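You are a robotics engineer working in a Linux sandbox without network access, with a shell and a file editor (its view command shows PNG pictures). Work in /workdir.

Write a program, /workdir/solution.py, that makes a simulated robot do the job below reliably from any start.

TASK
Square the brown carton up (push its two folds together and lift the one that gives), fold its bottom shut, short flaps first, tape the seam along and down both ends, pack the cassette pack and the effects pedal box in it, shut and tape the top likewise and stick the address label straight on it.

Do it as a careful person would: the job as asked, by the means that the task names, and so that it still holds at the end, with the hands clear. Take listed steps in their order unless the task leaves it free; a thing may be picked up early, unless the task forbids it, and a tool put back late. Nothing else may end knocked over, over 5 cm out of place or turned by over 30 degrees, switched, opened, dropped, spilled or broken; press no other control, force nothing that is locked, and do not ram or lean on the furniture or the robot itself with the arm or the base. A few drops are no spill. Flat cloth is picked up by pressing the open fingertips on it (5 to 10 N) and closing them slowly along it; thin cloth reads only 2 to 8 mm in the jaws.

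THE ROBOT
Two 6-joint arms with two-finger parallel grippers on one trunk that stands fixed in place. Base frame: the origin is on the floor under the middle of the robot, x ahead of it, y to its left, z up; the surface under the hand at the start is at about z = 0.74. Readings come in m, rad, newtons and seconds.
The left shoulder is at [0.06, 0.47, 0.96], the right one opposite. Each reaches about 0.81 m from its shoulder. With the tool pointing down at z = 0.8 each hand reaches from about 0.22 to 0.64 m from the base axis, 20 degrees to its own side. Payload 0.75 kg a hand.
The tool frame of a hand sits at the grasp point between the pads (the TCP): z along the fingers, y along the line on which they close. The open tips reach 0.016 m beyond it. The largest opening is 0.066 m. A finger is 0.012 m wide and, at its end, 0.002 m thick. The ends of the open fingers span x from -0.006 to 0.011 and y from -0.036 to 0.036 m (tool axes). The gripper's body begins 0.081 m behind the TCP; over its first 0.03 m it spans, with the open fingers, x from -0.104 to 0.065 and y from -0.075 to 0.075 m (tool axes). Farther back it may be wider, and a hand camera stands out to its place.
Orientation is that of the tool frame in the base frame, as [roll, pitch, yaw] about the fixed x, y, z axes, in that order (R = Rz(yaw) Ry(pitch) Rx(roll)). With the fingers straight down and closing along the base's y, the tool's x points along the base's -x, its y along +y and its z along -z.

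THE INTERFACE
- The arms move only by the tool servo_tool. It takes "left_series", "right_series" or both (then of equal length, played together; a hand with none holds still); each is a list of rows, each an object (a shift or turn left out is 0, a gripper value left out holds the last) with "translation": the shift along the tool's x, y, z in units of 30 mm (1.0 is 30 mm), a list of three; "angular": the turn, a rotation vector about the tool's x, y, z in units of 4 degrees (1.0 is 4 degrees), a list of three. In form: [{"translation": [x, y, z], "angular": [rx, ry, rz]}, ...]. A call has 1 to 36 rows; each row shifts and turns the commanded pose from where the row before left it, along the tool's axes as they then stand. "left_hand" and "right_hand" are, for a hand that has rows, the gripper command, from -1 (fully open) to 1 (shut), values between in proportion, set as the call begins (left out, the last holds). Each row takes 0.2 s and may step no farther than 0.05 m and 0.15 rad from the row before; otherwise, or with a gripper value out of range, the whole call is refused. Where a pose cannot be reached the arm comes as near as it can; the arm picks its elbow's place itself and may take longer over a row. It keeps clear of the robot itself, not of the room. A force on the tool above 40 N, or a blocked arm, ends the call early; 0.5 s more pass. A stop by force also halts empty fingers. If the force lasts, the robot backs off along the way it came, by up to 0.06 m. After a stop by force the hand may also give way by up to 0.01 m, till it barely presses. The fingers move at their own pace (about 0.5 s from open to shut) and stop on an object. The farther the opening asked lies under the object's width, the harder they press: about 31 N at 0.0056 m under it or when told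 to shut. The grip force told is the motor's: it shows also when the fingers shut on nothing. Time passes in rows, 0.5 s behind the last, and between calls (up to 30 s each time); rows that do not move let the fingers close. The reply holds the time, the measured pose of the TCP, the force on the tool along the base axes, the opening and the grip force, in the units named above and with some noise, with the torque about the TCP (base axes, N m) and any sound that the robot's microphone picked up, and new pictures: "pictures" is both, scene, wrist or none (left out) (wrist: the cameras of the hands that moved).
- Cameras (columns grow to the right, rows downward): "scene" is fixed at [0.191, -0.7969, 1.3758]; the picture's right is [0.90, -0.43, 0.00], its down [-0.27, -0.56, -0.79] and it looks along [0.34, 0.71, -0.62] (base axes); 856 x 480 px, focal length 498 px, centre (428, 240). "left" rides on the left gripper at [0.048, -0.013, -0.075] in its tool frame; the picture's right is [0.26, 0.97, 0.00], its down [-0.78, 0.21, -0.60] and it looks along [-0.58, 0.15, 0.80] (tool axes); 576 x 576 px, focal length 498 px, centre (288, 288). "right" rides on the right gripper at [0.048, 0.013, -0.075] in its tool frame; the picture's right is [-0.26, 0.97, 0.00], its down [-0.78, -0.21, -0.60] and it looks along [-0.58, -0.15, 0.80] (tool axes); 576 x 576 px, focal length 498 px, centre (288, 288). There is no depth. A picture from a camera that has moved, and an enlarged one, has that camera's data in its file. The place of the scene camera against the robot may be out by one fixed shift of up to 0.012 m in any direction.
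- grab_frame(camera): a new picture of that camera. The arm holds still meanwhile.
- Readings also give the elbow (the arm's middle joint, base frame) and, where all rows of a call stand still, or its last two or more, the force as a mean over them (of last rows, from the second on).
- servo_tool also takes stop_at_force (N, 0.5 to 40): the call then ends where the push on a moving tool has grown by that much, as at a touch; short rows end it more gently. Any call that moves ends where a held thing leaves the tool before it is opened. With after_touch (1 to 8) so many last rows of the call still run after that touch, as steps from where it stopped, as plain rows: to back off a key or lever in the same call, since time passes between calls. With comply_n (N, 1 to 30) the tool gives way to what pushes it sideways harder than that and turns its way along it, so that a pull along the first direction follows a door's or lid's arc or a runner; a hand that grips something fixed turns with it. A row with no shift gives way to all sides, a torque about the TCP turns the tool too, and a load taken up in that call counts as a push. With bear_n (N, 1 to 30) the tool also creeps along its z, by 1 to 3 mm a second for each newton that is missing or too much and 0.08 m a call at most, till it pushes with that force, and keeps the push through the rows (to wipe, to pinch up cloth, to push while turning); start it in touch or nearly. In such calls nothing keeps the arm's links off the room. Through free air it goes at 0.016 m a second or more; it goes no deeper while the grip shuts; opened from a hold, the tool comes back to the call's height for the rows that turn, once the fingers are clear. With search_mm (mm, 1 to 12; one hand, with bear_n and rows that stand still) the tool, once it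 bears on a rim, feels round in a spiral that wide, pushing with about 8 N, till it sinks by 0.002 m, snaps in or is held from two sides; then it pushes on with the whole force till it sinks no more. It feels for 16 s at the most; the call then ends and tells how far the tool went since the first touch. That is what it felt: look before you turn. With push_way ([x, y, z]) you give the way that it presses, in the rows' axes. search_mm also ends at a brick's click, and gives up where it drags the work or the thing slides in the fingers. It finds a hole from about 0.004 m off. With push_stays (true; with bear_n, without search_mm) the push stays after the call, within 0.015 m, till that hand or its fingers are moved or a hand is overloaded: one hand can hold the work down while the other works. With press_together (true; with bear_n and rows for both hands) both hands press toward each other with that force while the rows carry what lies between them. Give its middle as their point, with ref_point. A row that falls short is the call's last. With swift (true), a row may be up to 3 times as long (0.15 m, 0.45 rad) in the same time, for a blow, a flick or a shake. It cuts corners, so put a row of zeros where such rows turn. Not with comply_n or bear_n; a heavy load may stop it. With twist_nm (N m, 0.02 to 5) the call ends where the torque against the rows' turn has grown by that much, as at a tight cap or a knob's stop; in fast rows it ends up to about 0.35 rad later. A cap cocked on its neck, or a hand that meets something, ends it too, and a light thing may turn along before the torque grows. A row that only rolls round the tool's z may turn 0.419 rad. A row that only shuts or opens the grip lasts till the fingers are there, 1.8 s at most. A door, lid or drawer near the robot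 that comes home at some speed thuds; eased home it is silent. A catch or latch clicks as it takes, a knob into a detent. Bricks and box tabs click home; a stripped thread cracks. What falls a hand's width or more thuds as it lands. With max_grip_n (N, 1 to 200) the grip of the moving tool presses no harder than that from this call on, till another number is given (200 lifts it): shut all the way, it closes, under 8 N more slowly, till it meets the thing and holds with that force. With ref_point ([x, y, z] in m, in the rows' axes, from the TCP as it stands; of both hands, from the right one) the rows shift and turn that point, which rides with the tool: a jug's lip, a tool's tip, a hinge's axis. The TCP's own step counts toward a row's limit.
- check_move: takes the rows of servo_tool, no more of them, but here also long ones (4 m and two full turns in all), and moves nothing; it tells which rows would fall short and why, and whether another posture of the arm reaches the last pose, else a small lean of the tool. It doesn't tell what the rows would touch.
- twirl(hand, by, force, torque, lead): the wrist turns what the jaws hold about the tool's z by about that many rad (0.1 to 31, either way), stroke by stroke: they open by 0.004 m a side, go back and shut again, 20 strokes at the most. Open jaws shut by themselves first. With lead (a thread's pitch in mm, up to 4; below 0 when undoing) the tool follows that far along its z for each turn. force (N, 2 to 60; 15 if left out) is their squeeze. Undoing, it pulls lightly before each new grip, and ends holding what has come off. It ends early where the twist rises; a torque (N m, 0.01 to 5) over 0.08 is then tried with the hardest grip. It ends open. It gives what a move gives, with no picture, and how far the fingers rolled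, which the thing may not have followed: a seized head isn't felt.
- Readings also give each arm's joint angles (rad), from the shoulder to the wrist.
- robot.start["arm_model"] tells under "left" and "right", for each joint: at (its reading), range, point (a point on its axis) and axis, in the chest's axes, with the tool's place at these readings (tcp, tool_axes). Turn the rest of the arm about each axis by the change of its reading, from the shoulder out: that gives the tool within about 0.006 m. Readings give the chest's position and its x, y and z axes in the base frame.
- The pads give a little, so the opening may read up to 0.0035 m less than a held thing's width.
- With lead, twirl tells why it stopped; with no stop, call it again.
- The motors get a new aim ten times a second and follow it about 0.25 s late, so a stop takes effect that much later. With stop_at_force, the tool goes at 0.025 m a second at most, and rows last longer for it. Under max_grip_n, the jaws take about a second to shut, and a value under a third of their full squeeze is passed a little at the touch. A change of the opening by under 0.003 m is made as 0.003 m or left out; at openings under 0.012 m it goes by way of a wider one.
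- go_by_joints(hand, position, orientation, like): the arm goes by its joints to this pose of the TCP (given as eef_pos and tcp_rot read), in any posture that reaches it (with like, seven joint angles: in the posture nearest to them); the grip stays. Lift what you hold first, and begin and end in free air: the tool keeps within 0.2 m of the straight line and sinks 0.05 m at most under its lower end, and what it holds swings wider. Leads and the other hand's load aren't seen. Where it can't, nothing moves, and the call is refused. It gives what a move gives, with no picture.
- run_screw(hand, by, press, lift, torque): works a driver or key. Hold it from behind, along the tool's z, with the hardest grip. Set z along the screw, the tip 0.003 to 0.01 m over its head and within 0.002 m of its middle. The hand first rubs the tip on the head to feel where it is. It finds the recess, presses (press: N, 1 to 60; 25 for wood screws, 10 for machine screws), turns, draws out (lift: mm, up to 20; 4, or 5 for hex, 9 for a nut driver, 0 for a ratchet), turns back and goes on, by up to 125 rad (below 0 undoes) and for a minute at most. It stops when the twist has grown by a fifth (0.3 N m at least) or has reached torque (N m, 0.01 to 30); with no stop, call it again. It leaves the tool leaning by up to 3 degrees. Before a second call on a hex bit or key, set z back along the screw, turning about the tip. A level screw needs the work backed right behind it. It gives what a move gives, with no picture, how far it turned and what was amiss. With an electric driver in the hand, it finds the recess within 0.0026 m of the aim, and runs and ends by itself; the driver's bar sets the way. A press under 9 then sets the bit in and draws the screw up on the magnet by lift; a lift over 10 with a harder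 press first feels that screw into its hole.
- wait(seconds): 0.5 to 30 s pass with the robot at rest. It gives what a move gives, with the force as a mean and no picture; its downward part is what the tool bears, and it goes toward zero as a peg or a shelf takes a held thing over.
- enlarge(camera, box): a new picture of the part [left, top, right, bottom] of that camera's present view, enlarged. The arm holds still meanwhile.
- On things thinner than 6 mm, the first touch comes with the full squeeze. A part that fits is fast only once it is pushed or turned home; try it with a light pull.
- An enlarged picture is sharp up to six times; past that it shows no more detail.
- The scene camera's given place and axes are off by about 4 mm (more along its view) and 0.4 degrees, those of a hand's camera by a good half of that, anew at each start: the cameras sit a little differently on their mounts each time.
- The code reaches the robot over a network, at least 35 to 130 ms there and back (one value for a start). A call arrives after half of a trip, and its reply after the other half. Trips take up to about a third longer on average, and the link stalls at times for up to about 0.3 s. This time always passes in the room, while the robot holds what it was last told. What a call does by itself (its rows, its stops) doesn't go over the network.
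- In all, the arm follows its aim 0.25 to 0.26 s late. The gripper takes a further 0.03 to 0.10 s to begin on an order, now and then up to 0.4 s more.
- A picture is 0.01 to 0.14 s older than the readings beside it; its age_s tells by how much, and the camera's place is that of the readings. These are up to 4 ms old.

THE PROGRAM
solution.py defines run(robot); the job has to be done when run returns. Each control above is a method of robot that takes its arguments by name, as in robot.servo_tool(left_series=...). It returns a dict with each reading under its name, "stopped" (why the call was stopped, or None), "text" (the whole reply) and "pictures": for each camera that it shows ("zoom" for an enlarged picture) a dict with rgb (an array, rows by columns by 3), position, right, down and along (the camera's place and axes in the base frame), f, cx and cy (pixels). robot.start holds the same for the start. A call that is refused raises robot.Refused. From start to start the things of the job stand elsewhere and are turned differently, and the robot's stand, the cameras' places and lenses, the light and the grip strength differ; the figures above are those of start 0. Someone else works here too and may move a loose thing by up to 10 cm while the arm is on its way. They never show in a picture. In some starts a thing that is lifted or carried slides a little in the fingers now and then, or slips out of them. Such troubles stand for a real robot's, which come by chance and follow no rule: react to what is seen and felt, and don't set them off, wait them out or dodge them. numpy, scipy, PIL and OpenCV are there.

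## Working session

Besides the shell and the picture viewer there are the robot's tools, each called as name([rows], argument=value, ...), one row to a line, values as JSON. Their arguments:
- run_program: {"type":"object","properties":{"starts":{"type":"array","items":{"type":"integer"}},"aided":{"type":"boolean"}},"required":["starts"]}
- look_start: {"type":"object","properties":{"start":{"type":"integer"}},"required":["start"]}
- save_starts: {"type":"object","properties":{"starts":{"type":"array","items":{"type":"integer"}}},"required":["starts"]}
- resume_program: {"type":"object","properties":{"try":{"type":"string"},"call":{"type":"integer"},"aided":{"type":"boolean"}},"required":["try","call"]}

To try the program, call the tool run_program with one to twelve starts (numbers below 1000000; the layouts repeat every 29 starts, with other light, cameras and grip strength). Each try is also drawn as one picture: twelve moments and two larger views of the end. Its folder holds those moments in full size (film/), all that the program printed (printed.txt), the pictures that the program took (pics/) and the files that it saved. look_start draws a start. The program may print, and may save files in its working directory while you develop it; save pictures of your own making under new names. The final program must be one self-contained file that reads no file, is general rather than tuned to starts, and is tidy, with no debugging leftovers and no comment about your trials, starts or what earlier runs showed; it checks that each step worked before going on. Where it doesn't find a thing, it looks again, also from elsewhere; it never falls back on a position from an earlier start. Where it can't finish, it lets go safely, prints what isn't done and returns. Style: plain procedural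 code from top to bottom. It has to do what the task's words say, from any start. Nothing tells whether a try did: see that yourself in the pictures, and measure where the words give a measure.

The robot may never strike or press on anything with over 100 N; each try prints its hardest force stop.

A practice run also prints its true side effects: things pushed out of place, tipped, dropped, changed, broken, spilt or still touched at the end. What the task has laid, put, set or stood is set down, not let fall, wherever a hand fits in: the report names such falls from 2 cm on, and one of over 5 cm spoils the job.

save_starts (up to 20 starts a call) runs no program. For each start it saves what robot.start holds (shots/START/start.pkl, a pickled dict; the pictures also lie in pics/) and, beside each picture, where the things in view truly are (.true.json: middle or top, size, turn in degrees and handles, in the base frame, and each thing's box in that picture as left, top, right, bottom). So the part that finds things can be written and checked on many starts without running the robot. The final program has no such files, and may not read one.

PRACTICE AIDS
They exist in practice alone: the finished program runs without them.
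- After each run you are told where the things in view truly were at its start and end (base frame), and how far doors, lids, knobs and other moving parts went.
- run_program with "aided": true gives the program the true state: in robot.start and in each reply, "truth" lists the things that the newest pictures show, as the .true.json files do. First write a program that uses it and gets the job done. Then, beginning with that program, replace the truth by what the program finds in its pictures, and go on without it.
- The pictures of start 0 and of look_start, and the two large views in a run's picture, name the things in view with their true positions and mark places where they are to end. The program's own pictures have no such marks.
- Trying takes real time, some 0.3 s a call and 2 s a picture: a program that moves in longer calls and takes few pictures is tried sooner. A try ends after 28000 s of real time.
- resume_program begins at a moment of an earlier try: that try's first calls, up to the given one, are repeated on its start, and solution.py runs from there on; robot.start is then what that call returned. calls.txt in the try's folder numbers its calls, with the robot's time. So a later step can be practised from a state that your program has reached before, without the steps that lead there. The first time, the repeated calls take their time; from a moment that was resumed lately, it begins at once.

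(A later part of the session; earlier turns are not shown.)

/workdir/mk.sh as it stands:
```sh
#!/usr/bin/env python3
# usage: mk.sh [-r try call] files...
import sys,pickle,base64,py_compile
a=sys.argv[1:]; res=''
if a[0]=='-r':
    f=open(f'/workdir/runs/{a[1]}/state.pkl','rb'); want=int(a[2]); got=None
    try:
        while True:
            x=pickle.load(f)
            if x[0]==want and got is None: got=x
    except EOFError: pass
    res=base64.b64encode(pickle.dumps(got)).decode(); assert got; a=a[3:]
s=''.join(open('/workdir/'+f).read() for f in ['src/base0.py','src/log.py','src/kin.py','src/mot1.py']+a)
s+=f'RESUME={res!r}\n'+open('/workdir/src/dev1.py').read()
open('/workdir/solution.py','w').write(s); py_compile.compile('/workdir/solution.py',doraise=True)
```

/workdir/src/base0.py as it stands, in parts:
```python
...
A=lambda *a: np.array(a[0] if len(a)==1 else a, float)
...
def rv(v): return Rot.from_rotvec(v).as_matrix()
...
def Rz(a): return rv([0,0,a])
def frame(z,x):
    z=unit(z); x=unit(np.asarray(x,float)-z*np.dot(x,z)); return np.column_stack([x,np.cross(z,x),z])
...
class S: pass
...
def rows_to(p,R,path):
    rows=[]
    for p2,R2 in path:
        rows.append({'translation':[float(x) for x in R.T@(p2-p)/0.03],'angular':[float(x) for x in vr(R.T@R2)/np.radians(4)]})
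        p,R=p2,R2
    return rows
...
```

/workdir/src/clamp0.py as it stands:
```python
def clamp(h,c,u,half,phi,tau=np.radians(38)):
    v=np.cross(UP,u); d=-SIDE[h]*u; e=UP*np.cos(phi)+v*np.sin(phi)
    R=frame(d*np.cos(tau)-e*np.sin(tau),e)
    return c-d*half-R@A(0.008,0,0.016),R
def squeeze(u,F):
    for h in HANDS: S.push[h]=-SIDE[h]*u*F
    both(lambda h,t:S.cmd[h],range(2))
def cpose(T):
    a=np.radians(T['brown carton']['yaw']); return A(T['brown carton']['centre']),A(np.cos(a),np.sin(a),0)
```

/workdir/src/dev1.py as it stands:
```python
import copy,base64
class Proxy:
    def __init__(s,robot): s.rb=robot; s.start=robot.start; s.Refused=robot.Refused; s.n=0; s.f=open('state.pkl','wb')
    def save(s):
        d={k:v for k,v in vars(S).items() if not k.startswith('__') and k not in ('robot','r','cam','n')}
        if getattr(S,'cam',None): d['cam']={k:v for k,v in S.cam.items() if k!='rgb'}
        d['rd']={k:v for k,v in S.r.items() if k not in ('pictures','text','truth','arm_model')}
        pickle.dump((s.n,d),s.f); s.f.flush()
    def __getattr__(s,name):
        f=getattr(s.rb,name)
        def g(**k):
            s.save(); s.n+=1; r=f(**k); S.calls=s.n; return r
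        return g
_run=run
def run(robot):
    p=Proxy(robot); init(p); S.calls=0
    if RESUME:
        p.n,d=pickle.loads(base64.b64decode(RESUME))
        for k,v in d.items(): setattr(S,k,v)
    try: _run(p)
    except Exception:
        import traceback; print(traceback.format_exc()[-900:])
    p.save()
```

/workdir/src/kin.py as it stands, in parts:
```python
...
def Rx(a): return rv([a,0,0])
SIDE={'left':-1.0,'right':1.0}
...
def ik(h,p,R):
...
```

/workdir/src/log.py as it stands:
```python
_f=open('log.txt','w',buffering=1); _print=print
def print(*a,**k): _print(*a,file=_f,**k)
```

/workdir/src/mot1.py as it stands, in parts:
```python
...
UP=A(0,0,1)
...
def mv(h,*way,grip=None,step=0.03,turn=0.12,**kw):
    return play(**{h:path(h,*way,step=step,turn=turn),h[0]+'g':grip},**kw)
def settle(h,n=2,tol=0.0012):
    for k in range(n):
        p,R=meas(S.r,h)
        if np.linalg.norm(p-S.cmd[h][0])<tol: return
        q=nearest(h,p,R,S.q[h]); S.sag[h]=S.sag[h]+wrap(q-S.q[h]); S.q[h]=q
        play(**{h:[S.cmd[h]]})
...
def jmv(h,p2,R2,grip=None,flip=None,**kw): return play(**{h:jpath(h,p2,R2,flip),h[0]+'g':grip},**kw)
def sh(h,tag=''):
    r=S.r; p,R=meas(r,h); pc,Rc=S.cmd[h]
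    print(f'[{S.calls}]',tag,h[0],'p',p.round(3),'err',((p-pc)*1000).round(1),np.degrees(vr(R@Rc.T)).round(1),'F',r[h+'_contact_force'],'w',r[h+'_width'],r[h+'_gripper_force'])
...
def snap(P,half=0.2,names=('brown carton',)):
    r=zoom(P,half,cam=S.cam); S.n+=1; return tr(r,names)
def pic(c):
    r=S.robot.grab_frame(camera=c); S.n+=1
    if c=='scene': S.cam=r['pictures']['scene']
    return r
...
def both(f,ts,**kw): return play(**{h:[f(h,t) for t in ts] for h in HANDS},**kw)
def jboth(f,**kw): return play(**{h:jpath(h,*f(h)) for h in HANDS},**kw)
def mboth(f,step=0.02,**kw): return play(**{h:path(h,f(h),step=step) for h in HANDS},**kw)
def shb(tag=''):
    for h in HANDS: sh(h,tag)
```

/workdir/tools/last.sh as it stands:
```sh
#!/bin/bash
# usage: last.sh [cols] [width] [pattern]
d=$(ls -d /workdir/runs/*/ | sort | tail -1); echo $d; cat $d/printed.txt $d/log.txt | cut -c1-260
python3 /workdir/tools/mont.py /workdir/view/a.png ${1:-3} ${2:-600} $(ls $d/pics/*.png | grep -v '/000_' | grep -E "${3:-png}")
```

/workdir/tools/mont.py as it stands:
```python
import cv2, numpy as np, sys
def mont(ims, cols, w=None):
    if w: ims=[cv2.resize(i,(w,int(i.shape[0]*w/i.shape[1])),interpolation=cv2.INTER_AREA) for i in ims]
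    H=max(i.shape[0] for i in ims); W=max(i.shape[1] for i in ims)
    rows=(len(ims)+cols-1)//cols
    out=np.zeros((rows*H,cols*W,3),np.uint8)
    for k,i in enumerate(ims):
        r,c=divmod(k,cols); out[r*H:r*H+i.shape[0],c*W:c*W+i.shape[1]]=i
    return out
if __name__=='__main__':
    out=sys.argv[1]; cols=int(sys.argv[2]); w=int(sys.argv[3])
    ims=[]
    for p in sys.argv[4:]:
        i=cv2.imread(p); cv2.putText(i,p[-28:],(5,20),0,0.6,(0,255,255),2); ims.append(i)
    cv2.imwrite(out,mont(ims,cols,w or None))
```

View /workdir/view/a.png

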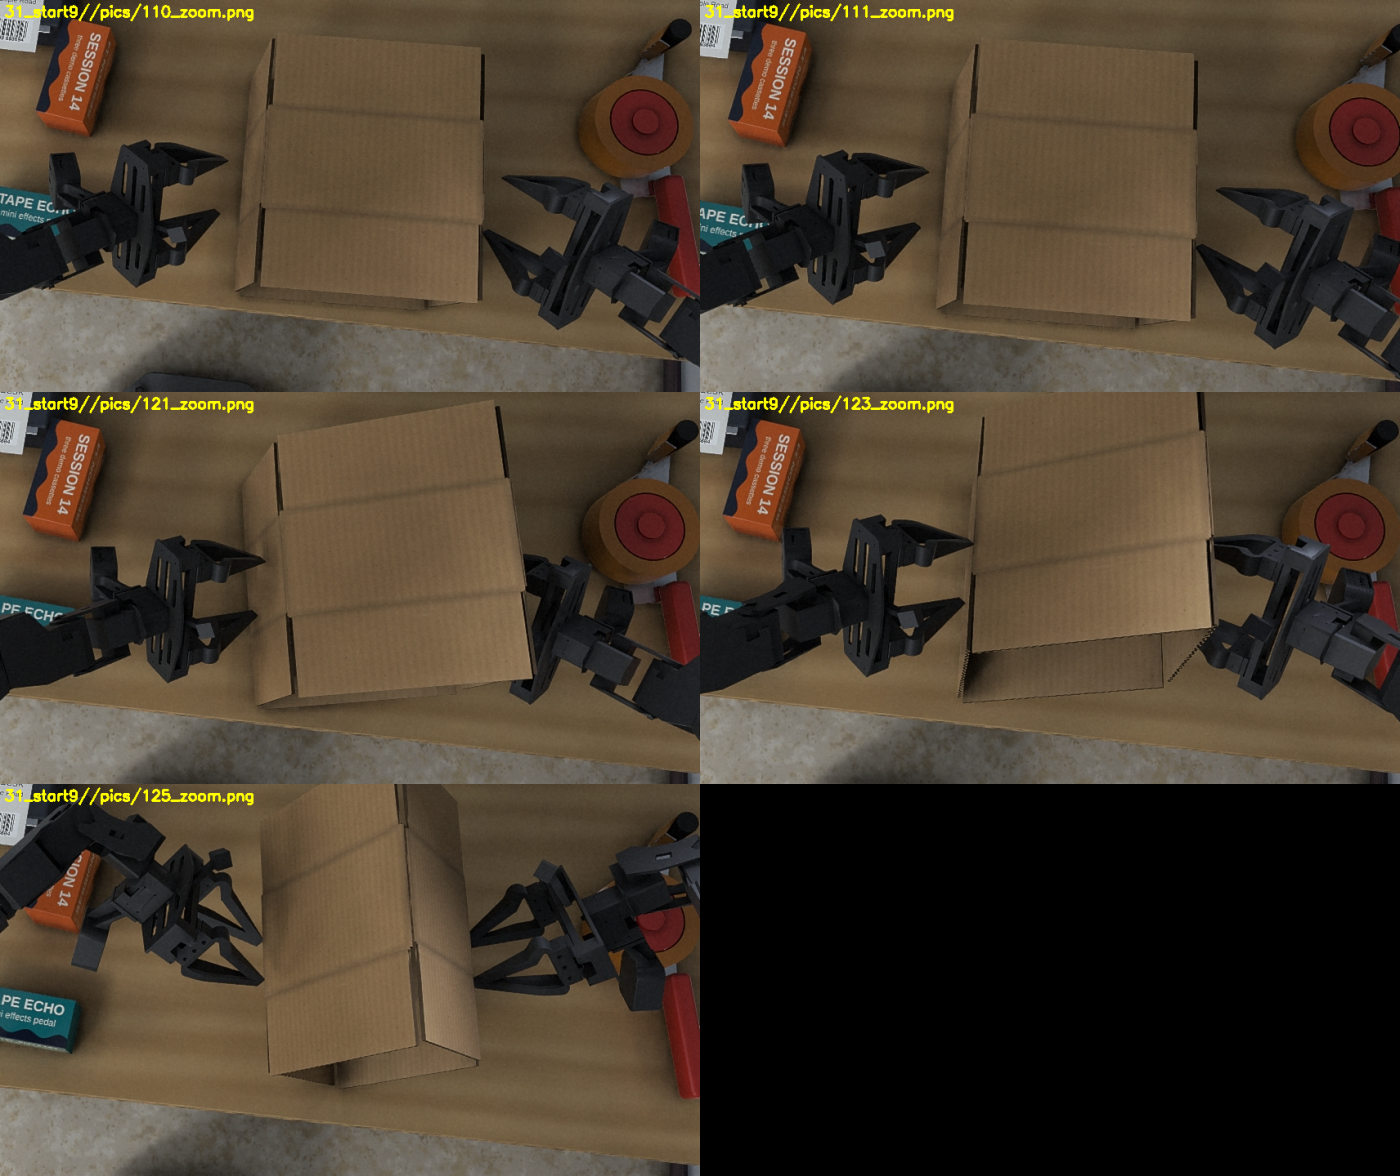

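```bash
cd /workdir; cat > exp/k1.py <<'E'
def chk(h,way):
    rows=rows_to(*S.sent[h],way)
    r=S.robot.check_move(**{h+'_series':rows}); return r['text']
def run(robot):
    first=True
    for name,R in (('fwd,cam up',frame([1,0,0],[0,0,1])),('fwd,dummy right',frame([1,0,0],[0,1,0])),('45 down',frame([1,0,-1],[0,1,0]))):
      for y in (-0.1,-0.3):
        for z in (0.82,0.9,1.0,1.1):
            xs=np.arange(0.30,-0.05,-0.01)
            way=[(A(0.35,y,z)+R[:,2]*0.2,R)]+[(A(x,y,z)+R[:,2]*0.2,R) for x in xs]
            t=chk('right',way)
            if first: print(t); first=False
            print(name,y,z,t[:230].replace('\n',' '))
E
./mk.sh exp/k1.py
```

```text
(no output)
```

run_program(starts=[9], aided=true)

```text
start 9: the program ran to its end; ended at 2 s after 24 calls; force stops 0; side effects: none; picture: runs/032_start9/film.png
truly, at the start (base frame, m): brown carton middle [0.49, -0.055, 0.742], turned -90.0 degrees; cassette pack middle [0.548, 0.108, 0.775], turned 164.0 degrees; brown carton inside top [0.445, -0.055, 0.818], turned -90.0 degrees; effects pedal box middle [0.387, 0.18, 0.764], turned -94.0 degrees; address label middle [0.62, 0.24, 0.815], turned -90.0 degrees; brown carton back bottom flap middle [0.401, -0.205, 0.751], turned to 0.0 degrees (shut 90.0, open 0.0); brown carton front bottom flap middle [0.401, -0.055, 0.742], turned to 0.0 degrees (shut 90.0, open 0.0); brown carton back wall middle [0.49, -0.205, 0.751], turned to 178.0 degrees (shut 90.0, open 0.0); brown carton left bottom flap middle [0.405, -0.025, 0.748], turned to 0.0 degrees (shut 90.0, open 0.0); brown carton left wall middle [0.49, -0.025, 0.748], turned to 2.0 degrees (shut 90.0, open 0.0); brown carton back top flap middle [0.579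, -0.205, 0.751], turned to 0.0 degrees (shut 90.0, open 0.0); brown carton front top flap middle [0.579, -0.055, 0.742], turned to 0.0 degrees (shut 90.0, open 0.0); brown carton left top flap middle [0.575, -0.025, 0.748], turned to 0.0 degrees (shut 90.0, open 0.0); label feeder middle [0.646, 0.24, 0.777], turned -90.0 degrees; red tape gun middle [0.529, -0.486, 0.769], turned 10.0 degrees
truly, at the end (base frame, m): brown carton middle [0.49, -0.055, 0.742], turned -90.0 degrees; cassette pack middle [0.548, 0.108, 0.775], turned 164.0 degrees; brown carton inside top [0.445, -0.055, 0.818], turned -90.0 degrees; effects pedal box middle [0.387, 0.18, 0.764], turned -94.0 degrees; address label middle [0.62, 0.24, 0.815], turned -90.0 degrees; brown carton back bottom flap middle [0.401, -0.205, 0.751], turned to 0.0 degrees (shut 90.0, open 0.0); brown carton front bottom flap middle [0.401, -0.055, 0.742], turned to 0.0 degrees (shut 90.0, open 0.0); brown carton back wall middle [0.49, -0.205, 0.751], turned to 178.0 degrees (shut 90.0, open 0.0); brown carton left bottom flap middle [0.405, -0.025, 0.748], turned to 0.0 degrees (shut 90.0, open 0.0); brown carton left wall middle [0.49, -0.025, 0.748], turned to 2.0 degrees (shut 90.0, open 0.0); brown carton back top flap middle [0.579, -0.205, 0.751], turned to 0.0 degrees (shut 90.0, open 0.0); brown carton front top flap middle [0.579, -0.055, 0.742], turned to 0.0 degrees (shut 90.0, open 0.0); brown carton left top flap middle [0.575, -0.025, 0.748], turned to 0.0 degrees (shut 90.0, open 0.0); label feeder middle [0.646, 0.24, 0.777], turned -90.0 degrees; red tape gun middle [0.529, -0.486, 0.769], turned 10.0 degrees
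truly, parts that move: brown carton back bottom flap turns from 90 (shut) to 0 (open) degrees: 0 at the start, 0 to 0 on the way, 0 at the end; brown carton front bottom flap turns from 90 (shut) to 0 (open) degrees: 0 at the start, 0 to 0 on the way, 0 at the end; brown carton back wall turns from 90 (shut) to 0 (open) degrees: 178 at the start, 178 to 178 on the way, 178 at the end; brown carton left bottom flap turns from 90 (shut) to 0 (open) degrees: 0 at the start, 0 to 0 on the way, 0 at the end; brown carton left wall turns from 90 (shut) to 0 (open) degrees: 2 at the start, 2 to 2 on the way, 2 at the end; brown carton back top flap turns from 90 (shut) to 0 (open) degrees: 0 at the start, 0 to 0 on the way, 0 at the end; brown carton front top flap turns from 90 (shut) to 0 (open) degrees: 0 at the start, 0 to 0 on the way, 0 at the end; brown carton left top flap turns from 90 (shut) to 0 (open) degrees: 0 at the start, 0 to 0 on the way, 0 at the end
```

```bash
cd /workdir; cat $(ls -d runs/*/ | sort | tail -1)/log.txt | cut -c1-700
```

```text
right hand would fall short: row 13, 14, 15, 16, 17, 18, 19, 20, 21, 22, 23, 24, 25, 26, 27, 28, 29, 30, 31, 32, 33, 34, 35, 36 (row 13: the arm would meet the robot's body; short by 0.006 m and 0.0 rad; no clear posture reaches the last pose from here)
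fwd,cam up -0.1 0.82 right hand would fall short: row 13, 14, 15, 16, 17, 18, 19, 20, 21, 22, 23, 24, 25, 26, 27, 28, 29, 30, 31, 32, 33, 34, 35, 36 (row 13: the arm would meet the robot's body; short by 0.006 m and 0.0 rad; no clear posture reaches t
fwd,cam up -0.1 0.9 right hand would fall short: row 22, 23, 24, 25, 26, 27, 28, 29, 30, 31, 32, 33, 34, 35, 36 (row 22: the arm would meet the robot's body; short by 0.011 m and 0.0 rad; no clear posture reaches the last pose from here; it does with
fwd,cam up -0.1 1.0 every row is in reach
fwd,cam up -0.1 1.1 right hand would fall short: row 1 (row 1: joint 5 at its end (1 is at the shoulder); short by 0.147 m and 2.199 rad; another posture of the arm reaches the last pose)
fwd,cam up -0.3 0.82 right hand would fall short: row 13, 14, 15, 16, 17, 18, 19, 20, 21, 22, 23, 24, 25, 26, 27, 28, 29, 30, 31, 32, 33, 34, 35, 36 (row 13: the arm would meet the robot's body; short by 0.004 m and 0.0 rad; no clear posture reaches t
fwd,cam up -0.3 0.9 right hand would fall short: row 22, 23, 24, 25, 26, 27, 28, 29, 30, 31, 32, 33, 34, 35, 36 (row 22: the arm would meet the robot's body; short by 0.011 m and 0.0 rad; no clear posture reaches the last pose from here; it does with
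fwd,cam up -0.3 1.0 every row is in reach
fwd,cam up -0.3 1.1 every row is in reach
fwd,dummy right -0.1 0.82 right hand would fall short: row 1, 2, 3, 4, 5, 6, 7, 8, 9, 10, 11, 12, 13, 14, 15, 16, 17, 18, 19, 20, 21, 22, 23, 24, 25, 26, 27, 28, 29, 30, 31, 32, 33, 34, 35, 36 (row 1: joint 6 at its end (1 is at the shoulder); short by 0.0
fwd,dummy right -0.1 0.9 right hand would fall short: row 1, 2, 3, 4, 5, 6, 7, 8, 9, 10, 11, 12, 13, 14, 15, 16, 17, 18, 19, 20, 21, 22, 23, 24, 25, 26, 27, 28, 29, 30, 31, 32, 33, 34, 35, 36 (row 1: joint 6 at its end (1 is at the shoulder); short by 0.0
fwd,dummy right -0.1 1.0 right hand would fall short: row 1, 2, 3, 4, 5, 6, 7, 8, 9, 10, 11, 12, 13, 14, 15, 16, 17, 18, 19, 20, 21, 22, 23, 24, 25, 26, 27, 28, 29, 30, 31, 32, 33, 34, 35, 36 (row 1: joint 6 at its end (1 is at the shoulder); short by 0.0
fwd,dummy right -0.1 1.1 right hand would fall short: row 1, 2, 3, 4, 5, 6, 7, 8, 9, 10, 11, 12, 13, 14, 15, 16, 17, 18, 19, 20, 21, 22, 23, 24, 25, 26, 27, 28, 29, 30, 31, 32, 33, 34, 35, 36 (row 1: joint 6 at its end (1 is at the shoulder); short by 0.0
fwd,dummy right -0.3 0.82 right hand would fall short: row 1, 2, 3, 4, 5, 6, 7, 8, 9, 10, 11, 12, 13, 14, 15, 16, 17, 18, 19, 20, 21, 22, 23, 24, 25, 26, 27, 28, 29, 30, 31, 32, 33, 34, 35, 36 (row 1: the arm can't take that pose from this posture; short b
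fwd,dummy right -0.3 0.9 right hand would fall short: row 1, 2, 3, 4, 5, 6, 7, 8, 9, 10, 11, 12, 13, 14, 15, 16, 17, 18, 19, 20, 21, 22, 23, 24, 25, 26, 27, 28, 29, 30, 31, 32, 33, 34, 35, 36 (row 1: the arm can't take that pose from this posture; short b
fwd,dummy right -0.3 1.0 right hand would fall short: row 1, 2, 3, 4, 5, 6, 7, 8, 9, 10, 11, 12, 13, 14, 15, 16, 17, 18, 19, 20, 21, 22, 23, 24, 25, 26, 27, 28, 29, 30, 31, 32, 33, 34, 35, 36 (row 1: joint 6 at its end (1 is at the shoulder); short by 0.0
fwd,dummy right -0.3 1.1 right hand would fall short: row 1, 2, 3, 4, 5, 6, 7, 8, 9, 10, 11, 12, 13, 14, 15, 16, 17, 18, 19, 20, 21, 22, 23, 24, 25, 26, 27, 28, 29, 30, 31, 32, 33, 34, 35, 36 (row 1: joint 6 at its end (1 is at the shoulder); short by 0.0
45 down -0.1 0.82 right hand would fall short: row 1, 2, 3, 4, 5, 6, 7, 8, 9, 10, 11, 12, 13, 14, 15, 16, 17, 18, 19, 20, 21, 22, 23, 24, 25, 26, 27, 28, 29, 30, 31, 32, 33, 34, 35, 36 (row 1: joint 6 at its end (1 is at the shoulder); short by 0.0
45 down -0.1 0.9 right hand would fall short: row 1, 2, 3, 4, 5, 6, 7, 8, 9, 10, 11, 12, 13, 14, 15, 16, 17, 18, 19, 20, 21, 22, 23, 24, 25, 26, 27, 28, 29, 30, 31, 32, 33, 34, 35, 36 (row 1: joint 6 at its end (1 is at the shoulder); short by 0.0
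45 down -0.1 1.0 right hand would fall short: row 1, 2, 3, 4, 5, 6, 7, 8, 9, 10, 11, 12, 13, 14, 15, 16, 17, 18, 19, 20, 21, 22, 23, 24, 25, 26, 27, 28, 29, 30, 31, 32, 33, 34, 35, 36 (row 1: joint 6 at its end (1 is at the shoulder); short by 0.0
45 down -0.1 1.1 right hand would fall short: row 5, 6, 7, 8, 9, 10, 11, 12, 13, 14, 15, 16, 17, 18, 19, 20, 21, 22, 23, 24, 25, 26, 27, 28, 29, 30, 31, 32, 33, 34, 35, 36 (row 5: joint 6 at its end (1 is at the shoulder); short by 0.011 m and 0.0
45 down -0.3 0.82 right hand would fall short: row 1, 2, 3, 4, 5, 6, 7, 8, 9, 10, 11, 12, 13, 14, 15, 16, 17, 18, 19, 20, 21, 22, 23, 24, 25, 26, 27, 28, 29, 30, 31, 32, 33, 34, 35, 36 (row 1: joint 6 at its end (1 is at the shoulder); short by 0.1
45 down -0.3 0.9 right hand would fall short: row 1, 2, 3, 4, 5, 6, 7, 8, 9, 10, 11, 12, 13, 14, 15, 16, 17, 18, 19, 20, 21, 22, 23, 24, 25, 26, 27, 28, 29, 30, 31, 32, 33, 34, 35, 36 (row 1: joint 6 at its end (1 is at the shoulder); short by 0.0
45 down -0.3 1.0 right hand would fall short: row 1, 2, 3, 4, 5, 6, 7, 8, 9, 10, 11, 12, 13, 14, 15, 16, 17, 18, 19, 20, 21, 22, 23, 24, 25, 26, 27, 28, 29, 30, 31, 32, 33, 34, 35, 36 (row 1: joint 6 at its end (1 is at the shoulder); short by 0.0
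45 down -0.3 1.1 right hand would fall short: row 10, 11, 12, 13, 14, 15, 16, 17, 18, 19, 20, 21, 22, 23, 24, 25, 26, 27, 28, 29, 30, 31, 32, 33, 34, 35, 36 (row 10: joint 6 at its end (1 is at the shoulder); short by 0.011 m and 0.017 rad; anothe
```

```bash
cd /workdir; cat > exp/p1.py <<'E'
def run(robot):
    T=snap(A(0.46,-0.147,0.8)); c,u=cpose(T); v=np.cross(UP,u)
    mboth(lambda h:(S.cmd[h][0]+UP*0.16-SIDE[h]*u*-0.04,S.cmd[h][1]))
    b=A(T['brown carton back wall']['centre']); print(b)
    for s in (1,-1):
        R=frame(v,u*s); print(s,ik('right',b-v*0.06,R), ik('right',A(0.42,-0.175,0.93),Rz(-np.pi/2)@rv(-u*np.pi/2)@R))
    R=frame(v,u); Rt=rv(-u*0.3)@R
    jmv('right',b-v*0.17+UP*0.12,Rt,grip=-1); mv('right',(b-v*0.16+UP*0.01,Rt),(b-v*0.12,rv(-u*0.15)@R),(b-v*0.09,R)); settle('right'); pic('right')
    mv('right',b-v*0.058,step=0.008); settle('right'); mv('right',S.cmd['right'][0],grip=1); sh('right'); pic('right'); snap(c)
    p=S.cmd['right'][0]
    mv('right',p+UP*0.08,step=0.01); sh('right'); snap(c)
    R2=rv(-u*np.pi/2)@R
    mv('right',(A(0.47,-0.17,0.99),R2),turn=0.08); sh('right'); snap(c)
    mv('right',(A(0.42,-0.185,0.97),Rz(-np.pi/2)@R2),turn=0.08); sh('right'); snap(c)
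    mv('right',A(0.42,-0.185,0.923),step=0.008); sh('right'); snap(c)
    mv('right',S.cmd['right'][0],grip=0); mv('right',S.cmd['right'][0]+UP*0.12); snap(c)
E
./mk.sh -r 030_start9 86 src/clamp0.py exp/p1.py
```

```text
(no output)
```

resume_program(try="030_start9", call=86, aided=true)

```text
start 9: the program ran to its end; ended at 285 s after 24 calls; force stops 0; side effects: none; picture: runs/033_start9/film.png
truly, at the start (base frame, m): brown carton middle [0.49, -0.055, 0.742], turned -90.0 degrees; cassette pack middle [0.548, 0.108, 0.775], turned 164.0 degrees; brown carton inside top [0.445, -0.055, 0.818], turned -90.0 degrees; effects pedal box middle [0.387, 0.18, 0.764], turned -94.0 degrees; address label middle [0.62, 0.24, 0.815], turned -90.0 degrees; brown carton back bottom flap middle [0.401, -0.205, 0.751], turned to 0.0 degrees (shut 90.0, open 0.0); brown carton front bottom flap middle [0.401, -0.055, 0.742], turned to 0.0 degrees (shut 90.0, open 0.0); brown carton back wall middle [0.49, -0.205, 0.751], turned to 178.0 degrees (shut 90.0, open 0.0); brown carton left bottom flap middle [0.405, -0.025, 0.748], turned to 0.0 degrees (shut 90.0, open 0.0); brown carton left wall middle [0.49, -0.025, 0.748], turned to 2.0 degrees (shut 90.0, open 0.0); brown carton back top flap middle [0.579, -0.205, 0.751], turned to 0.0 degrees (shut 90.0, open 0.0); brown carton front top flap middle [0.579, -0.055, 0.742], turned to 0.0 degrees (shut 90.0, open 0.0); brown carton left top flap middle [0.575, -0.025, 0.748], turned to 0.0 degrees (shut 90.0, open 0.0); label feeder middle [0.646, 0.24, 0.777], turned -90.0 degrees; red tape gun middle [0.529, -0.486, 0.769], turned 10.0 degrees
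truly, at the end (base frame, m): brown carton middle [0.433, -0.019, 0.866], turned 180.0 degrees; cassette pack middle [0.551, 0.159, 0.775], turned 172.0 degrees; brown carton inside top [0.433, -0.096, 0.911], turned 180.0 degrees; effects pedal box middle [0.387, 0.18, 0.764], turned -94.0 degrees; address label middle [0.62, 0.24, 0.815], turned -90.0 degrees; brown carton front bottom flap middle [0.433, -0.019, 0.955], turned to -0.0 degrees (shut 90.0, open 0.0); brown carton back bottom flap middle [0.436, -0.172, 0.955], turned to 1.2 degrees (shut 90.0, open 0.0); brown carton right bottom flap middle [0.328, -0.096, 0.951], turned to 0.0 degrees (shut 90.0, open 0.0); brown carton left bottom flap middle [0.541, -0.096, 0.951], turned to 0.2 degrees (shut 90.0, open 0.0); brown carton back wall middle [0.436, -0.173, 0.866], turned to 89.1 degrees (shut 90.0, open 0.0); brown carton right wall middle [0.328, -0.096, 0.866], turned to 90.9 degrees (shut 90.0, open 0.0); brown carton left wall middle [0.541, -0.096, 0.866], turned to 90.9 degrees (shut 90.0, open 0.0); brown carton front top flap middle [0.433, -0.02, 0.778], turned to 1.4 degrees (shut 90.0, open 0.0); brown carton back top flap middle [0.436, -0.173, 0.778], turned to -0.6 degrees (shut 90.0, open 0.0); brown carton right top flap middle [0.328, -0.096, 0.782], turned to -0.0 degrees (shut 90.0, open 0.0); brown carton left top flap middle [0.54, -0.096, 0.782], turned to 1.4 degrees (shut 90.0, open 0.0)
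truly, parts that move: brown carton back bottom flap turns from 90 (shut) to 0 (open) degrees: 0 at the start, 0 to 1.5 on the way, 1.2 at the end; brown carton front bottom flap turns from 90 (shut) to 0 (open) degrees: 0 at the start, 0 to 0 on the way, -0 at the end; brown carton back wall turns from 90 (shut) to 0 (open) degrees: 178 at the start, 88.6 to 178 on the way, 89.1 at the end; brown carton left bottom flap turns from 90 (shut) to 0 (open) degrees: 0 at the start, 0 to 0.3 on the way, 0.2 at the end; brown carton left wall turns from 90 (shut) to 0 (open) degrees: 2 at the start, 2 to 91.4 on the way, 90.9 at the end; brown carton back top flap turns from 90 (shut) to 0 (open) degrees: 0 at the start, -1.2 to 0 on the way, -0.6 at the end; brown carton front top flap turns from 90 (shut) to 0 (open) degrees: 0 at the start, 0 to 1.4 on the way, 1.4 at the end; brown carton left top flap turns from 90 (shut) to 0 (open) degrees: 0 at the start, 0 to 1.4 on the way, 1.4 at the end
```

```bash
cd /workdir; tools/last.sh 3 560
```

```text
/workdir/runs/033_start9/
   T[87]: brown carton [0.46, -0.147, 0.742] yaw -88.0 tilt 0 | bb=2 bt=-1 bw=96 fb=0 ft=0 lb=0 lt=1 lw=84 rb=-0 rt=-0 rw=84 
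[ 0.461 -0.163  0.895]
1 [array([ 1.1275,  0.6013,  2.1613, -2.0195,  1.3997,  1.2309]), array([ 1.1275,  0.6013,  2.1613,  1.122 , -1.3997, -1.9107])] [array([0.6865, 0.4186, 1.4228, 0.    , 1.3002, 0.6516]), array([ 0.6865,  0.4186,  1.4228, -3.1416, -1.3002, -2.49  ])]
-1 [array([ 1.1275,  0.6013,  2.1613, -2.0195,  1.3997, -1.9107]), array([ 1.1275,  0.6013,  2.1613,  1.122 , -1.3997,  1.2309])] [array([ 0.6865,  0.4186,  1.4228,  0.    ,  1.3002, -2.49  ]), array([ 0.6865,  0.4186,  1.4228, -3.1416, -1.3002,  0.6516])]
   text: ['left_mean force: [1.4, -1.55, -2.01]', 'right_mean force: [-1.12, -2.5, 3.03]']
[97]  r p [ 0.404 -0.165  0.901] err [ 0.7 -0.3  5.7] [ 0.1 -0.9 -0.5] F [-1.6, -1.8, 3.6] w 0.0027 32.3
   T[99]: brown carton [0.46, -0.146, 0.742] yaw -88.0 tilt 0 | bb=1 bt=-1 bw=96 fb=0 ft=0 lb=0 lt=1 lw=84 rb=-0 rt=-0 rw=84 
[100]  r p [ 0.402 -0.168  0.974] err [-1.1 -2.9 -0.7] [ 0.4  0.1 -0.5] F [0.5, 1.4, -4.2] w 0.0026 33.4
   T[101]: brown carton [0.452, -0.141, 0.815] yaw -88.0 tilt 3 | bb=1 bt=-1 bw=96 fb=0 ft=0 lb=0 lt=1 lw=84 rb=-0 rt=-0 rw=84 
[102]  r p [ 0.467 -0.167  0.992] err [-2.8  2.7  1.5] [ 0.9 -0.5  0.6] F [-7.2, -5.1, -3.9] w 0.0026 33.2
   T[103]: brown carton [0.314, -0.132, 0.936] yaw -90.0 tilt 89 | bb=1 bt=-1 bw=96 fb=0 ft=1 lb=0 lt=1 lw=84 rb=-0 rt=-0 rw=84 
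[104]  r p [ 0.418 -0.182  0.97 ] err [-2.2  3.5  0.1] [ 1.1 -0.2  0.4] F [6.6, 5.4, -0.1] w 0.0026 33.4
   T[105]: brown carton [0.43, -0.024, 0.921] yaw 179.0 tilt 93 | bb=1 bt=-1 bw=89 fb=0 ft=1 lb=0 lt=1 lw=91 rb=-0 rt=-0 rw=91 
[106]  r p [ 0.418 -0.181  0.926] err [-2.1  4.1  3.3] [ 1.2 -0.4  0.1] F [1.4, 0.2, 4.6] w 0.0026 32.6
   T[107]: brown carton [0.431, -0.023, 0.877] yaw 179.0 tilt 93 | bb=1 bt=-1 bw=89 fb=0 ft=1 lb=0 lt=1 lw=91 rb=-0 rt=-0 rw=91 
   text: ['left_mean force: [1.11, -1.4, -1.43]', 'right_mean force: [1.56, 0.84, 3.18]']
   T[110]: brown carton [0.433, -0.019, 0.866] yaw 180.0 tilt 90 | bb=1 bt=-1 bw=89 fb=-0 ft=1 lb=0 lt=1 lw=91 rb=0 rt=-0 rw=91 
```

View /workdir/view/a.png

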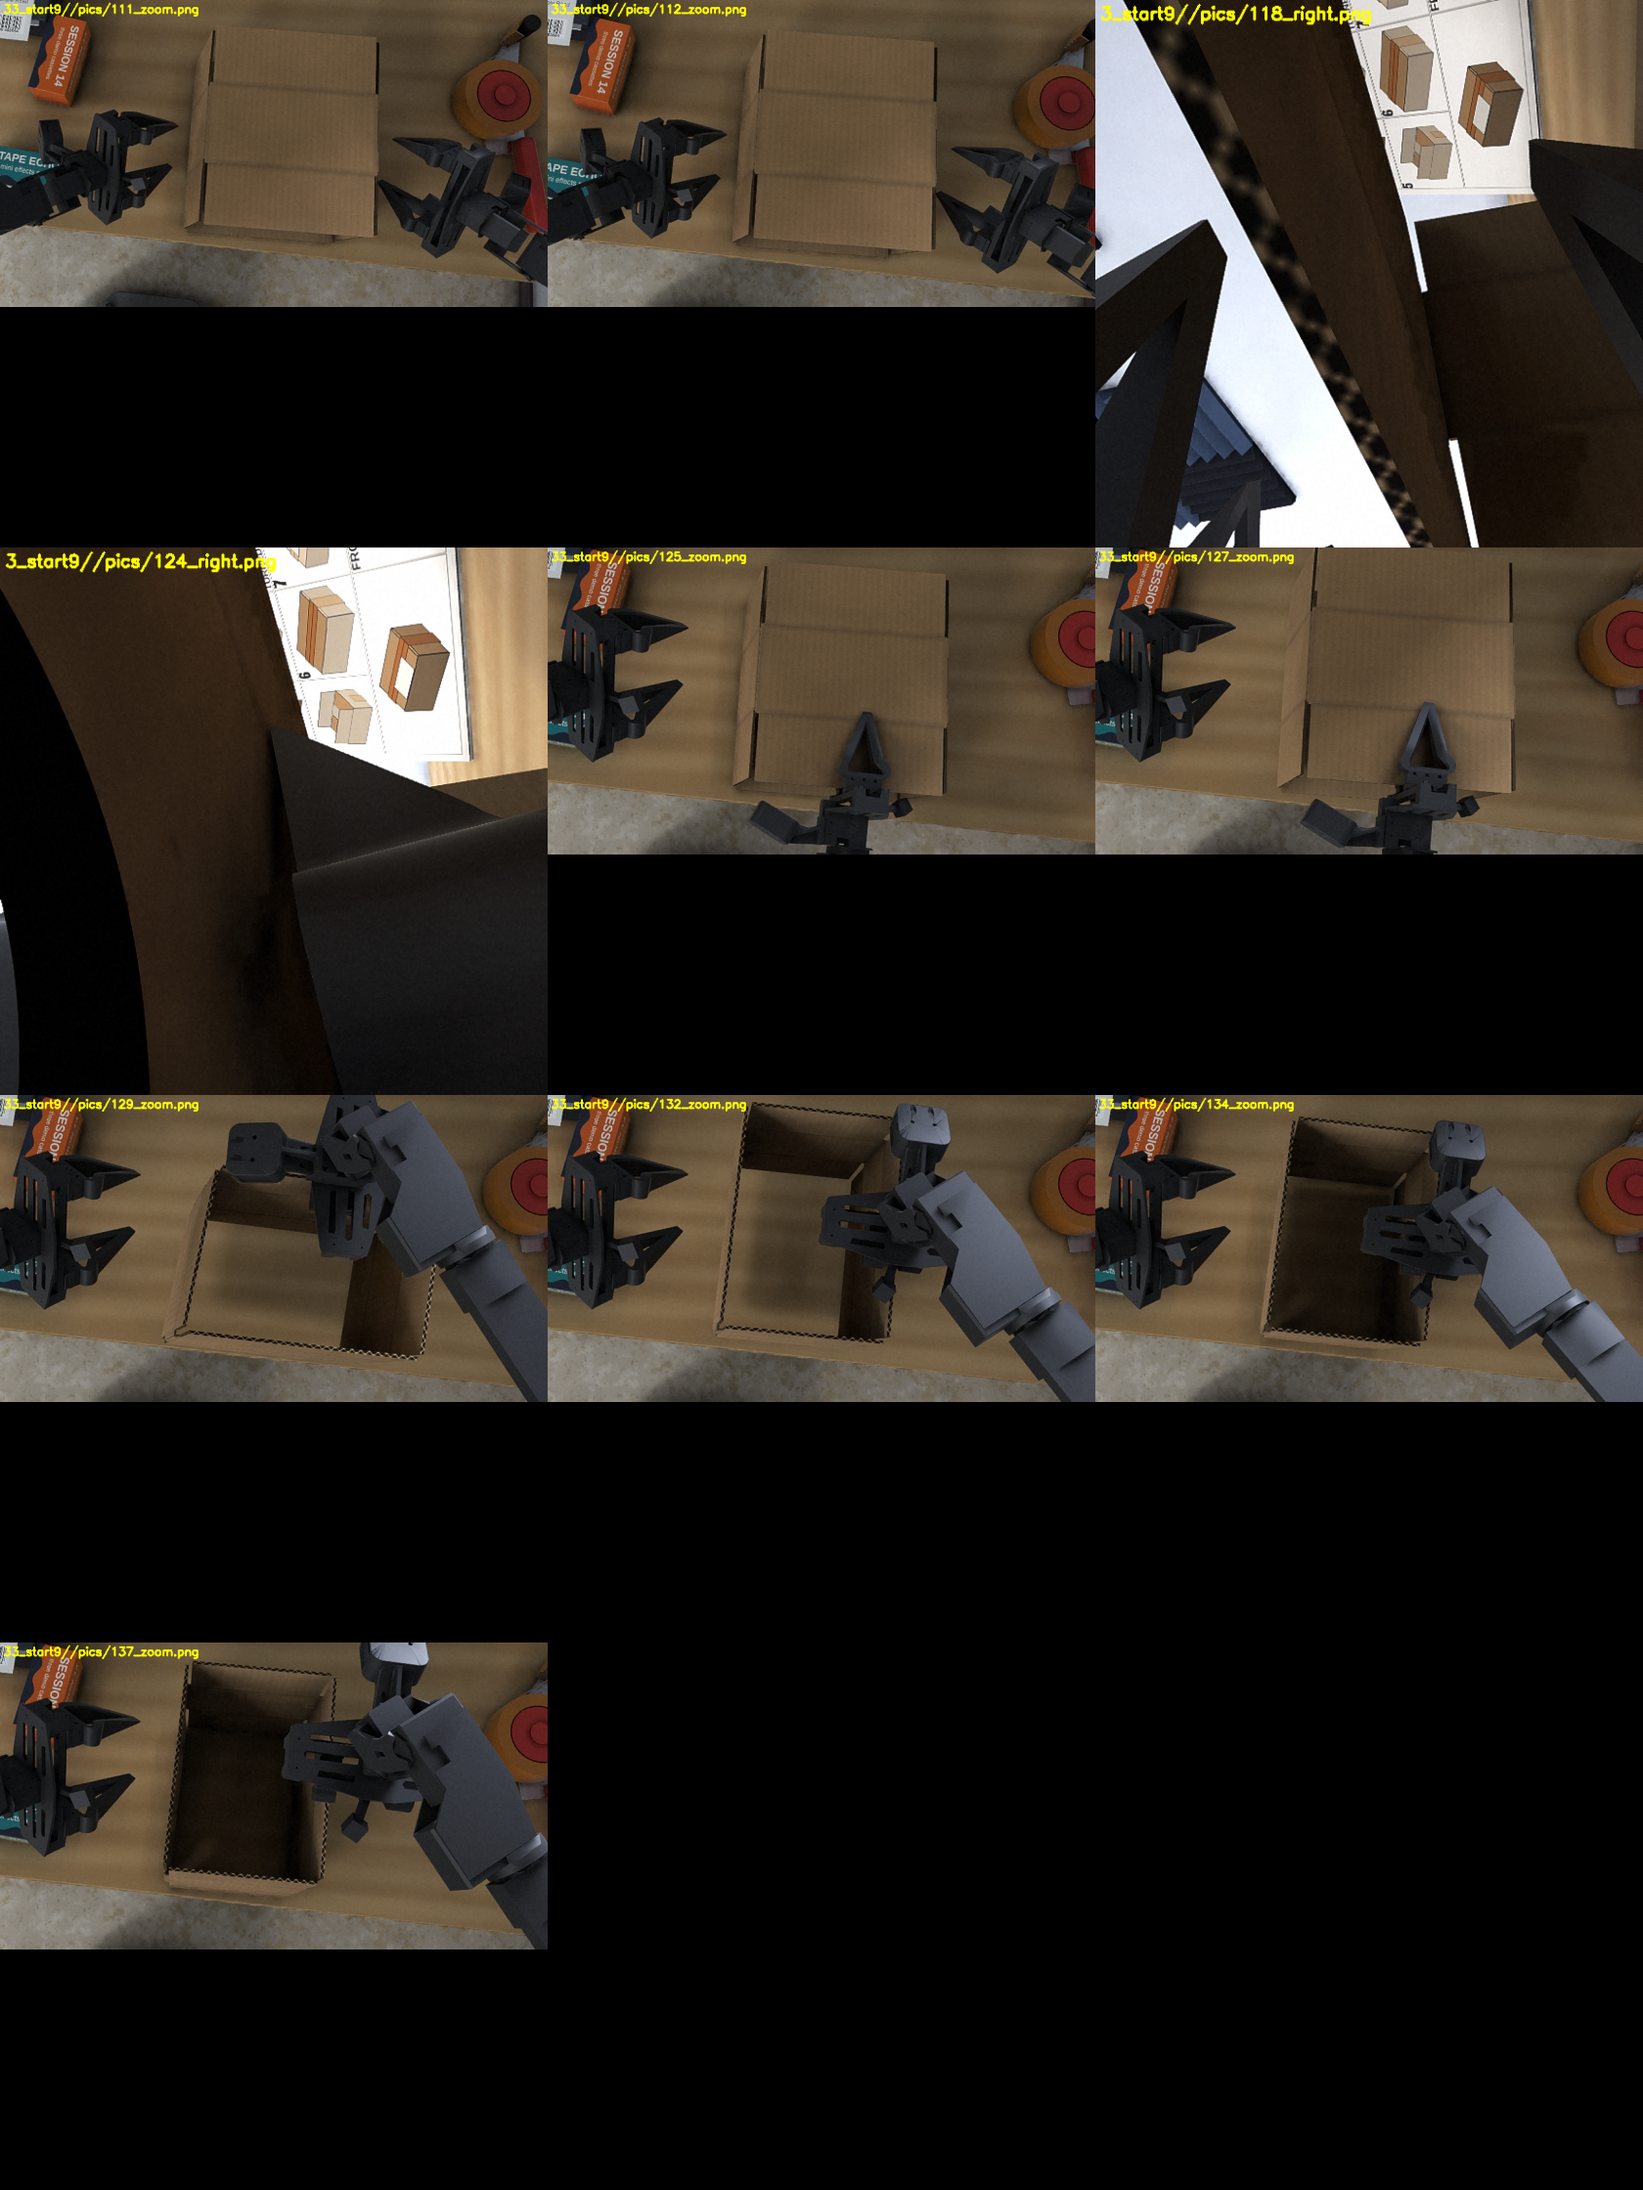

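```bash
cd /workdir; cat > src/fold0.py <<'E'
def box(T):
    f,b=A(T['brown carton front wall']['centre'] if 'brown carton front wall' in T else T['brown carton']['centre']),A(T['brown carton back wall']['centre'])
    a=np.radians(T['brown carton']['yaw']); return (f+b)/2,A(np.cos(a),np.sin(a),0)
def fpose(P,n,r,al,ga,off=0.004):
    al,ga=np.radians(al),np.radians(ga)
    tip=P+r*(UP*np.cos(al)-n*np.sin(al))+off*(n*np.cos(al)+UP*np.sin(al))
    R=frame(-n*np.sin(ga)-UP*np.cos(ga),-n*np.cos(ga)+UP*np.sin(ga))
    return tip-R@A(-0.003,0,0.016),R
E
cat > exp/f1.py <<'E'
def run(robot):
    c=A(0.42,-0.1,0.87)
    mv('right',A(0.497,-0.13,0.95)); mv('right',A(0.497,-0.13,0.914),step=0.008); sh('right'); snap(c)
    mv('right',S.cmd['right'][0],grip=0); mv('right',S.cmd['right'][0]+UP*0.12,A(0.45,-0.3,1.05)); T=snap(c)
    c,u=box(T); c[2]=0.913
    f=lambda h,r,al,ga:fpose(c+SIDE[h]*u*0.1067,SIDE[h]*u,r,al,ga)
    jboth(lambda h:f(h,0.06,-35,60),lg=0.3,rg=0.3); mboth(lambda h:f(h,0.05,-15,60)); settle('left'); settle('right')
    both(lambda h,t:f(h,0.05-t*0.015/90,t,60-t/4),np.arange(-10,46,5)); shb(); snap(c)
    both(lambda h,t:f(h,0.05-t*0.015/90,t,60-t/4),np.arange(50,91,5)); shb(); snap(c)
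    both(lambda h,t:f(h,0.05-t*0.015/90,t,60-t/4),np.arange(95,121,5)); shb(); snap(c)
    robot.wait(seconds=15); snap(c)
    both(lambda h,t:f(h,0.05-t*0.015/90,t,60-t/4),np.arange(115,20,-5)); shb(); snap(c)
    robot.wait(seconds=20); snap(c)
E
./mk.sh -r 033_start9 103 src/clamp0.py src/fold0.py exp/f1.py
```

```text
(no output)
```

resume_program(try="033_start9", call=103, aided=true)

```text
start 9: the program ran to its end; ended at 280 s after 4 calls; force stops 0; side effects: post carton back bottom is still touched; picture: runs/034_start9/film.png
truly, at the start (base frame, m): brown carton middle [0.49, -0.055, 0.742], turned -90.0 degrees; cassette pack middle [0.548, 0.108, 0.775], turned 164.0 degrees; brown carton inside top [0.445, -0.055, 0.818], turned -90.0 degrees; effects pedal box middle [0.387, 0.18, 0.764], turned -94.0 degrees; address label middle [0.62, 0.24, 0.815], turned -90.0 degrees; brown carton back bottom flap middle [0.401, -0.205, 0.751], turned to 0.0 degrees (shut 90.0, open 0.0); brown carton front bottom flap middle [0.401, -0.055, 0.742], turned to 0.0 degrees (shut 90.0, open 0.0); brown carton back wall middle [0.49, -0.205, 0.751], turned to 178.0 degrees (shut 90.0, open 0.0); brown carton left bottom flap middle [0.405, -0.025, 0.748], turned to 0.0 degrees (shut 90.0, open 0.0); brown carton left wall middle [0.49, -0.025, 0.748], turned to 2.0 degrees (shut 90.0, open 0.0); brown carton back top flap middle [0.579, -0.205, 0.751], turned to 0.0 degrees (shut 90.0, open 0.0); brown carton front top flap middle [0.579, -0.055, 0.742], turned to 0.0 degrees (shut 90.0, open 0.0); brown carton left top flap middle [0.575, -0.025, 0.748], turned to 0.0 degrees (shut 90.0, open 0.0); label feeder middle [0.646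, 0.24, 0.777], turned -90.0 degrees; red tape gun middle [0.529, -0.486, 0.769], turned 10.0 degrees
truly, at the end (base frame, m): brown carton middle [0.34, -0.079, 0.866], turned -89.0 degrees; cassette pack middle [0.551, 0.159, 0.775], turned 172.0 degrees; brown carton inside top [0.416, -0.078, 0.911], turned -89.0 degrees; effects pedal box middle [0.387, 0.18, 0.764], turned -94.0 degrees; address label middle [0.62, 0.24, 0.815], turned -90.0 degrees; brown carton back bottom flap middle [0.491, -0.097, 0.955], turned to 1.3 degrees (shut 90.0, open 0.0); brown carton back wall middle [0.492, -0.097, 0.866], turned to 98.0 degrees (shut 90.0, open 0.0); brown carton left bottom flap middle [0.414, 0.018, 0.951], turned to 1.2 degrees (shut 90.0, open 0.0); brown carton right bottom flap middle [0.417, -0.195, 0.951], turned to -0.0 degrees (shut 90.0, open 0.0); brown carton right wall middle [0.418, -0.195, 0.866], turned to 82.0 degrees (shut 90.0, open 0.0); brown carton back top flap middle [0.493, -0.097, 0.778], turned to -0.8 degrees (shut 90.0, open 0.0); brown carton left wall middle [0.415, 0.019, 0.866], turned to 82.0 degrees (shut 90.0, open 0.0); brown carton front bottom flap middle [0.34, -0.079, 0.955], turned to 0.0 degrees (shut 90.0, open 0.0); brown carton right top flap middle [0.417, -0.195, 0.782], turned to -0.0 degrees (shut 90.0, open 0.0); brown carton left top flap middle [0.414, 0.018, 0.782], turned to 1.4 degrees (shut 90.0, open 0.0); brown carton front top flap middle [0.341, -0.079, 0.778], turned to 1.3 degrees (shut 90.0, open 0.0)
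truly, parts that move: brown carton back bottom flap turns from 90 (shut) to 0 (open) degrees: 0 at the start, 0 to 1.5 on the way, 1.3 at the end; brown carton front bottom flap turns from 90 (shut) to 0 (open) degrees: 0 at the start, 0 to 0 on the way, 0 at the end; brown carton back wall turns from 90 (shut) to 0 (open) degrees: 178 at the start, 95.8 to 178 on the way, 98 at the end; brown carton left bottom flap turns from 90 (shut) to 0 (open) degrees: 0 at the start, 0 to 1.2 on the way, 1.2 at the end; brown carton left wall turns from 90 (shut) to 0 (open) degrees: 2 at the start, 2 to 84.2 on the way, 82 at the end; brown carton back top flap turns from 90 (shut) to 0 (open) degrees: 0 at the start, -1.2 to 0 on the way, -0.8 at the end; brown carton front top flap turns from 90 (shut) to 0 (open) degrees: 0 at the start, 0 to 1.4 on the way, 1.3 at the end; brown carton left top flap turns from 90 (shut) to 0 (open) degrees: 0 at the start, 0 to 1.4 on the way, 1.4 at the end
```

```bash
cd /workdir; cat > tools/last.sh <<'E'
#!/bin/bash
# usage: last.sh [cols] [width] [pattern] [lastN]
d=$(ls -d /workdir/runs/*/ | sort | tail -1); echo $d; cat $d/printed.txt $d/log.txt | grep -v 'mean force' | cut -c1-260
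python3 /workdir/tools/mont.py /workdir/view/a.png ${1:-3} ${2:-450} $(ls $d/pics/*.png | grep -v '/000_' | grep -E "${3:-png}" | tail -${4:-6})
E
tools/last.sh
```

```text
/workdir/runs/034_start9/
[105]  r p [ 0.493 -0.118  0.928] err [-4.3 12.2 13.5] [ 2.4 -1.5  1. ] F [5.8, 9.1, 12.8] w 0.0026 32.9
   T[106]: brown carton [0.34, -0.082, 0.871] yaw -89.0 tilt 90 | bb=1 bt=-1 bw=98 fb=0 ft=1 lb=0 lt=1 lw=82 rb=-0 rt=-0 rw=82 
UNREACHABLE right [ 0.497 -0.13   1.034] [ 0.  0. -1.] -0.011791230812840059 None
Traceback (most recent call last):
  File "solution.py", line 262, in run
    try: _run(p)
         ~~~~^^^
  File "solution.py", line 232, in run
    mv('right',S.cmd['right'][0],grip=0); mv('right',S.cmd['right'][0]+UP*0.12,A(0.45,-0.3,1.05)); T=snap(c)
                                          ~~^^^^^^^^^^^^^^^^^^^^^^^^^^^^^^^^^^^^^^^^^^^^^^^^^^^^^
  File "solution.py", line 145, in mv
    return play(**{h:path(h,*way,step=step,turn=turn),h[0]+'g':grip},**kw)
  File "solution.py", line 115, in play
    nxt={h:lead(h,*p[min(k,len(p)-1)]) for h,p in paths.items()}
           ~~~~^^^^^^^^^^^^^^^^^^^^^^^
  File "solution.py", line 106, in lead
    print('UNREACHABLE',h,p,R[:,2],reach(h,p,R),q); raise RuntimeError('unreachable')
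                                                    ^^^^^^^^^^^^^^^^^^^^^^^^^^^^^^^^^
RuntimeError: unreachable
```

View /workdir/view/a.png

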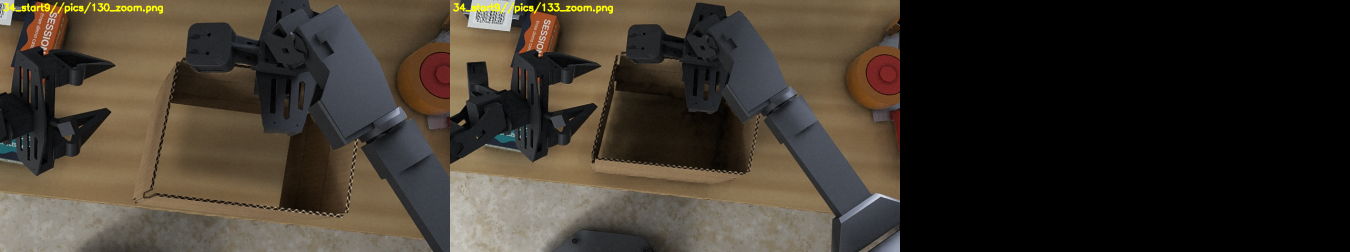

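```bash
cd /workdir; python3 - <<'E'
s=open('exp/f1.py').read()
s=s.replace("A(0.497,-0.13,0.95)); mv('right',A(0.497,-0.13,0.914)","A(0.497,-0.15,0.95)); mv('right',A(0.497,-0.15,0.923)")
s=s.replace("mv('right',S.cmd['right'][0]+UP*0.12,A(0.45,-0.3,1.05))","mv('right',A(0.497,-0.16,0.97),(A(0.497,-0.2,1.03),Rx(0.4)@S.cmd['right'][1]),A(0.42,-0.33,1.05))")
open('exp/f1.py','w').write(s)
E
./mk.sh -r 033_start9 103 src/clamp0.py src/fold0.py exp/f1.py
```

```text
(no output)
```

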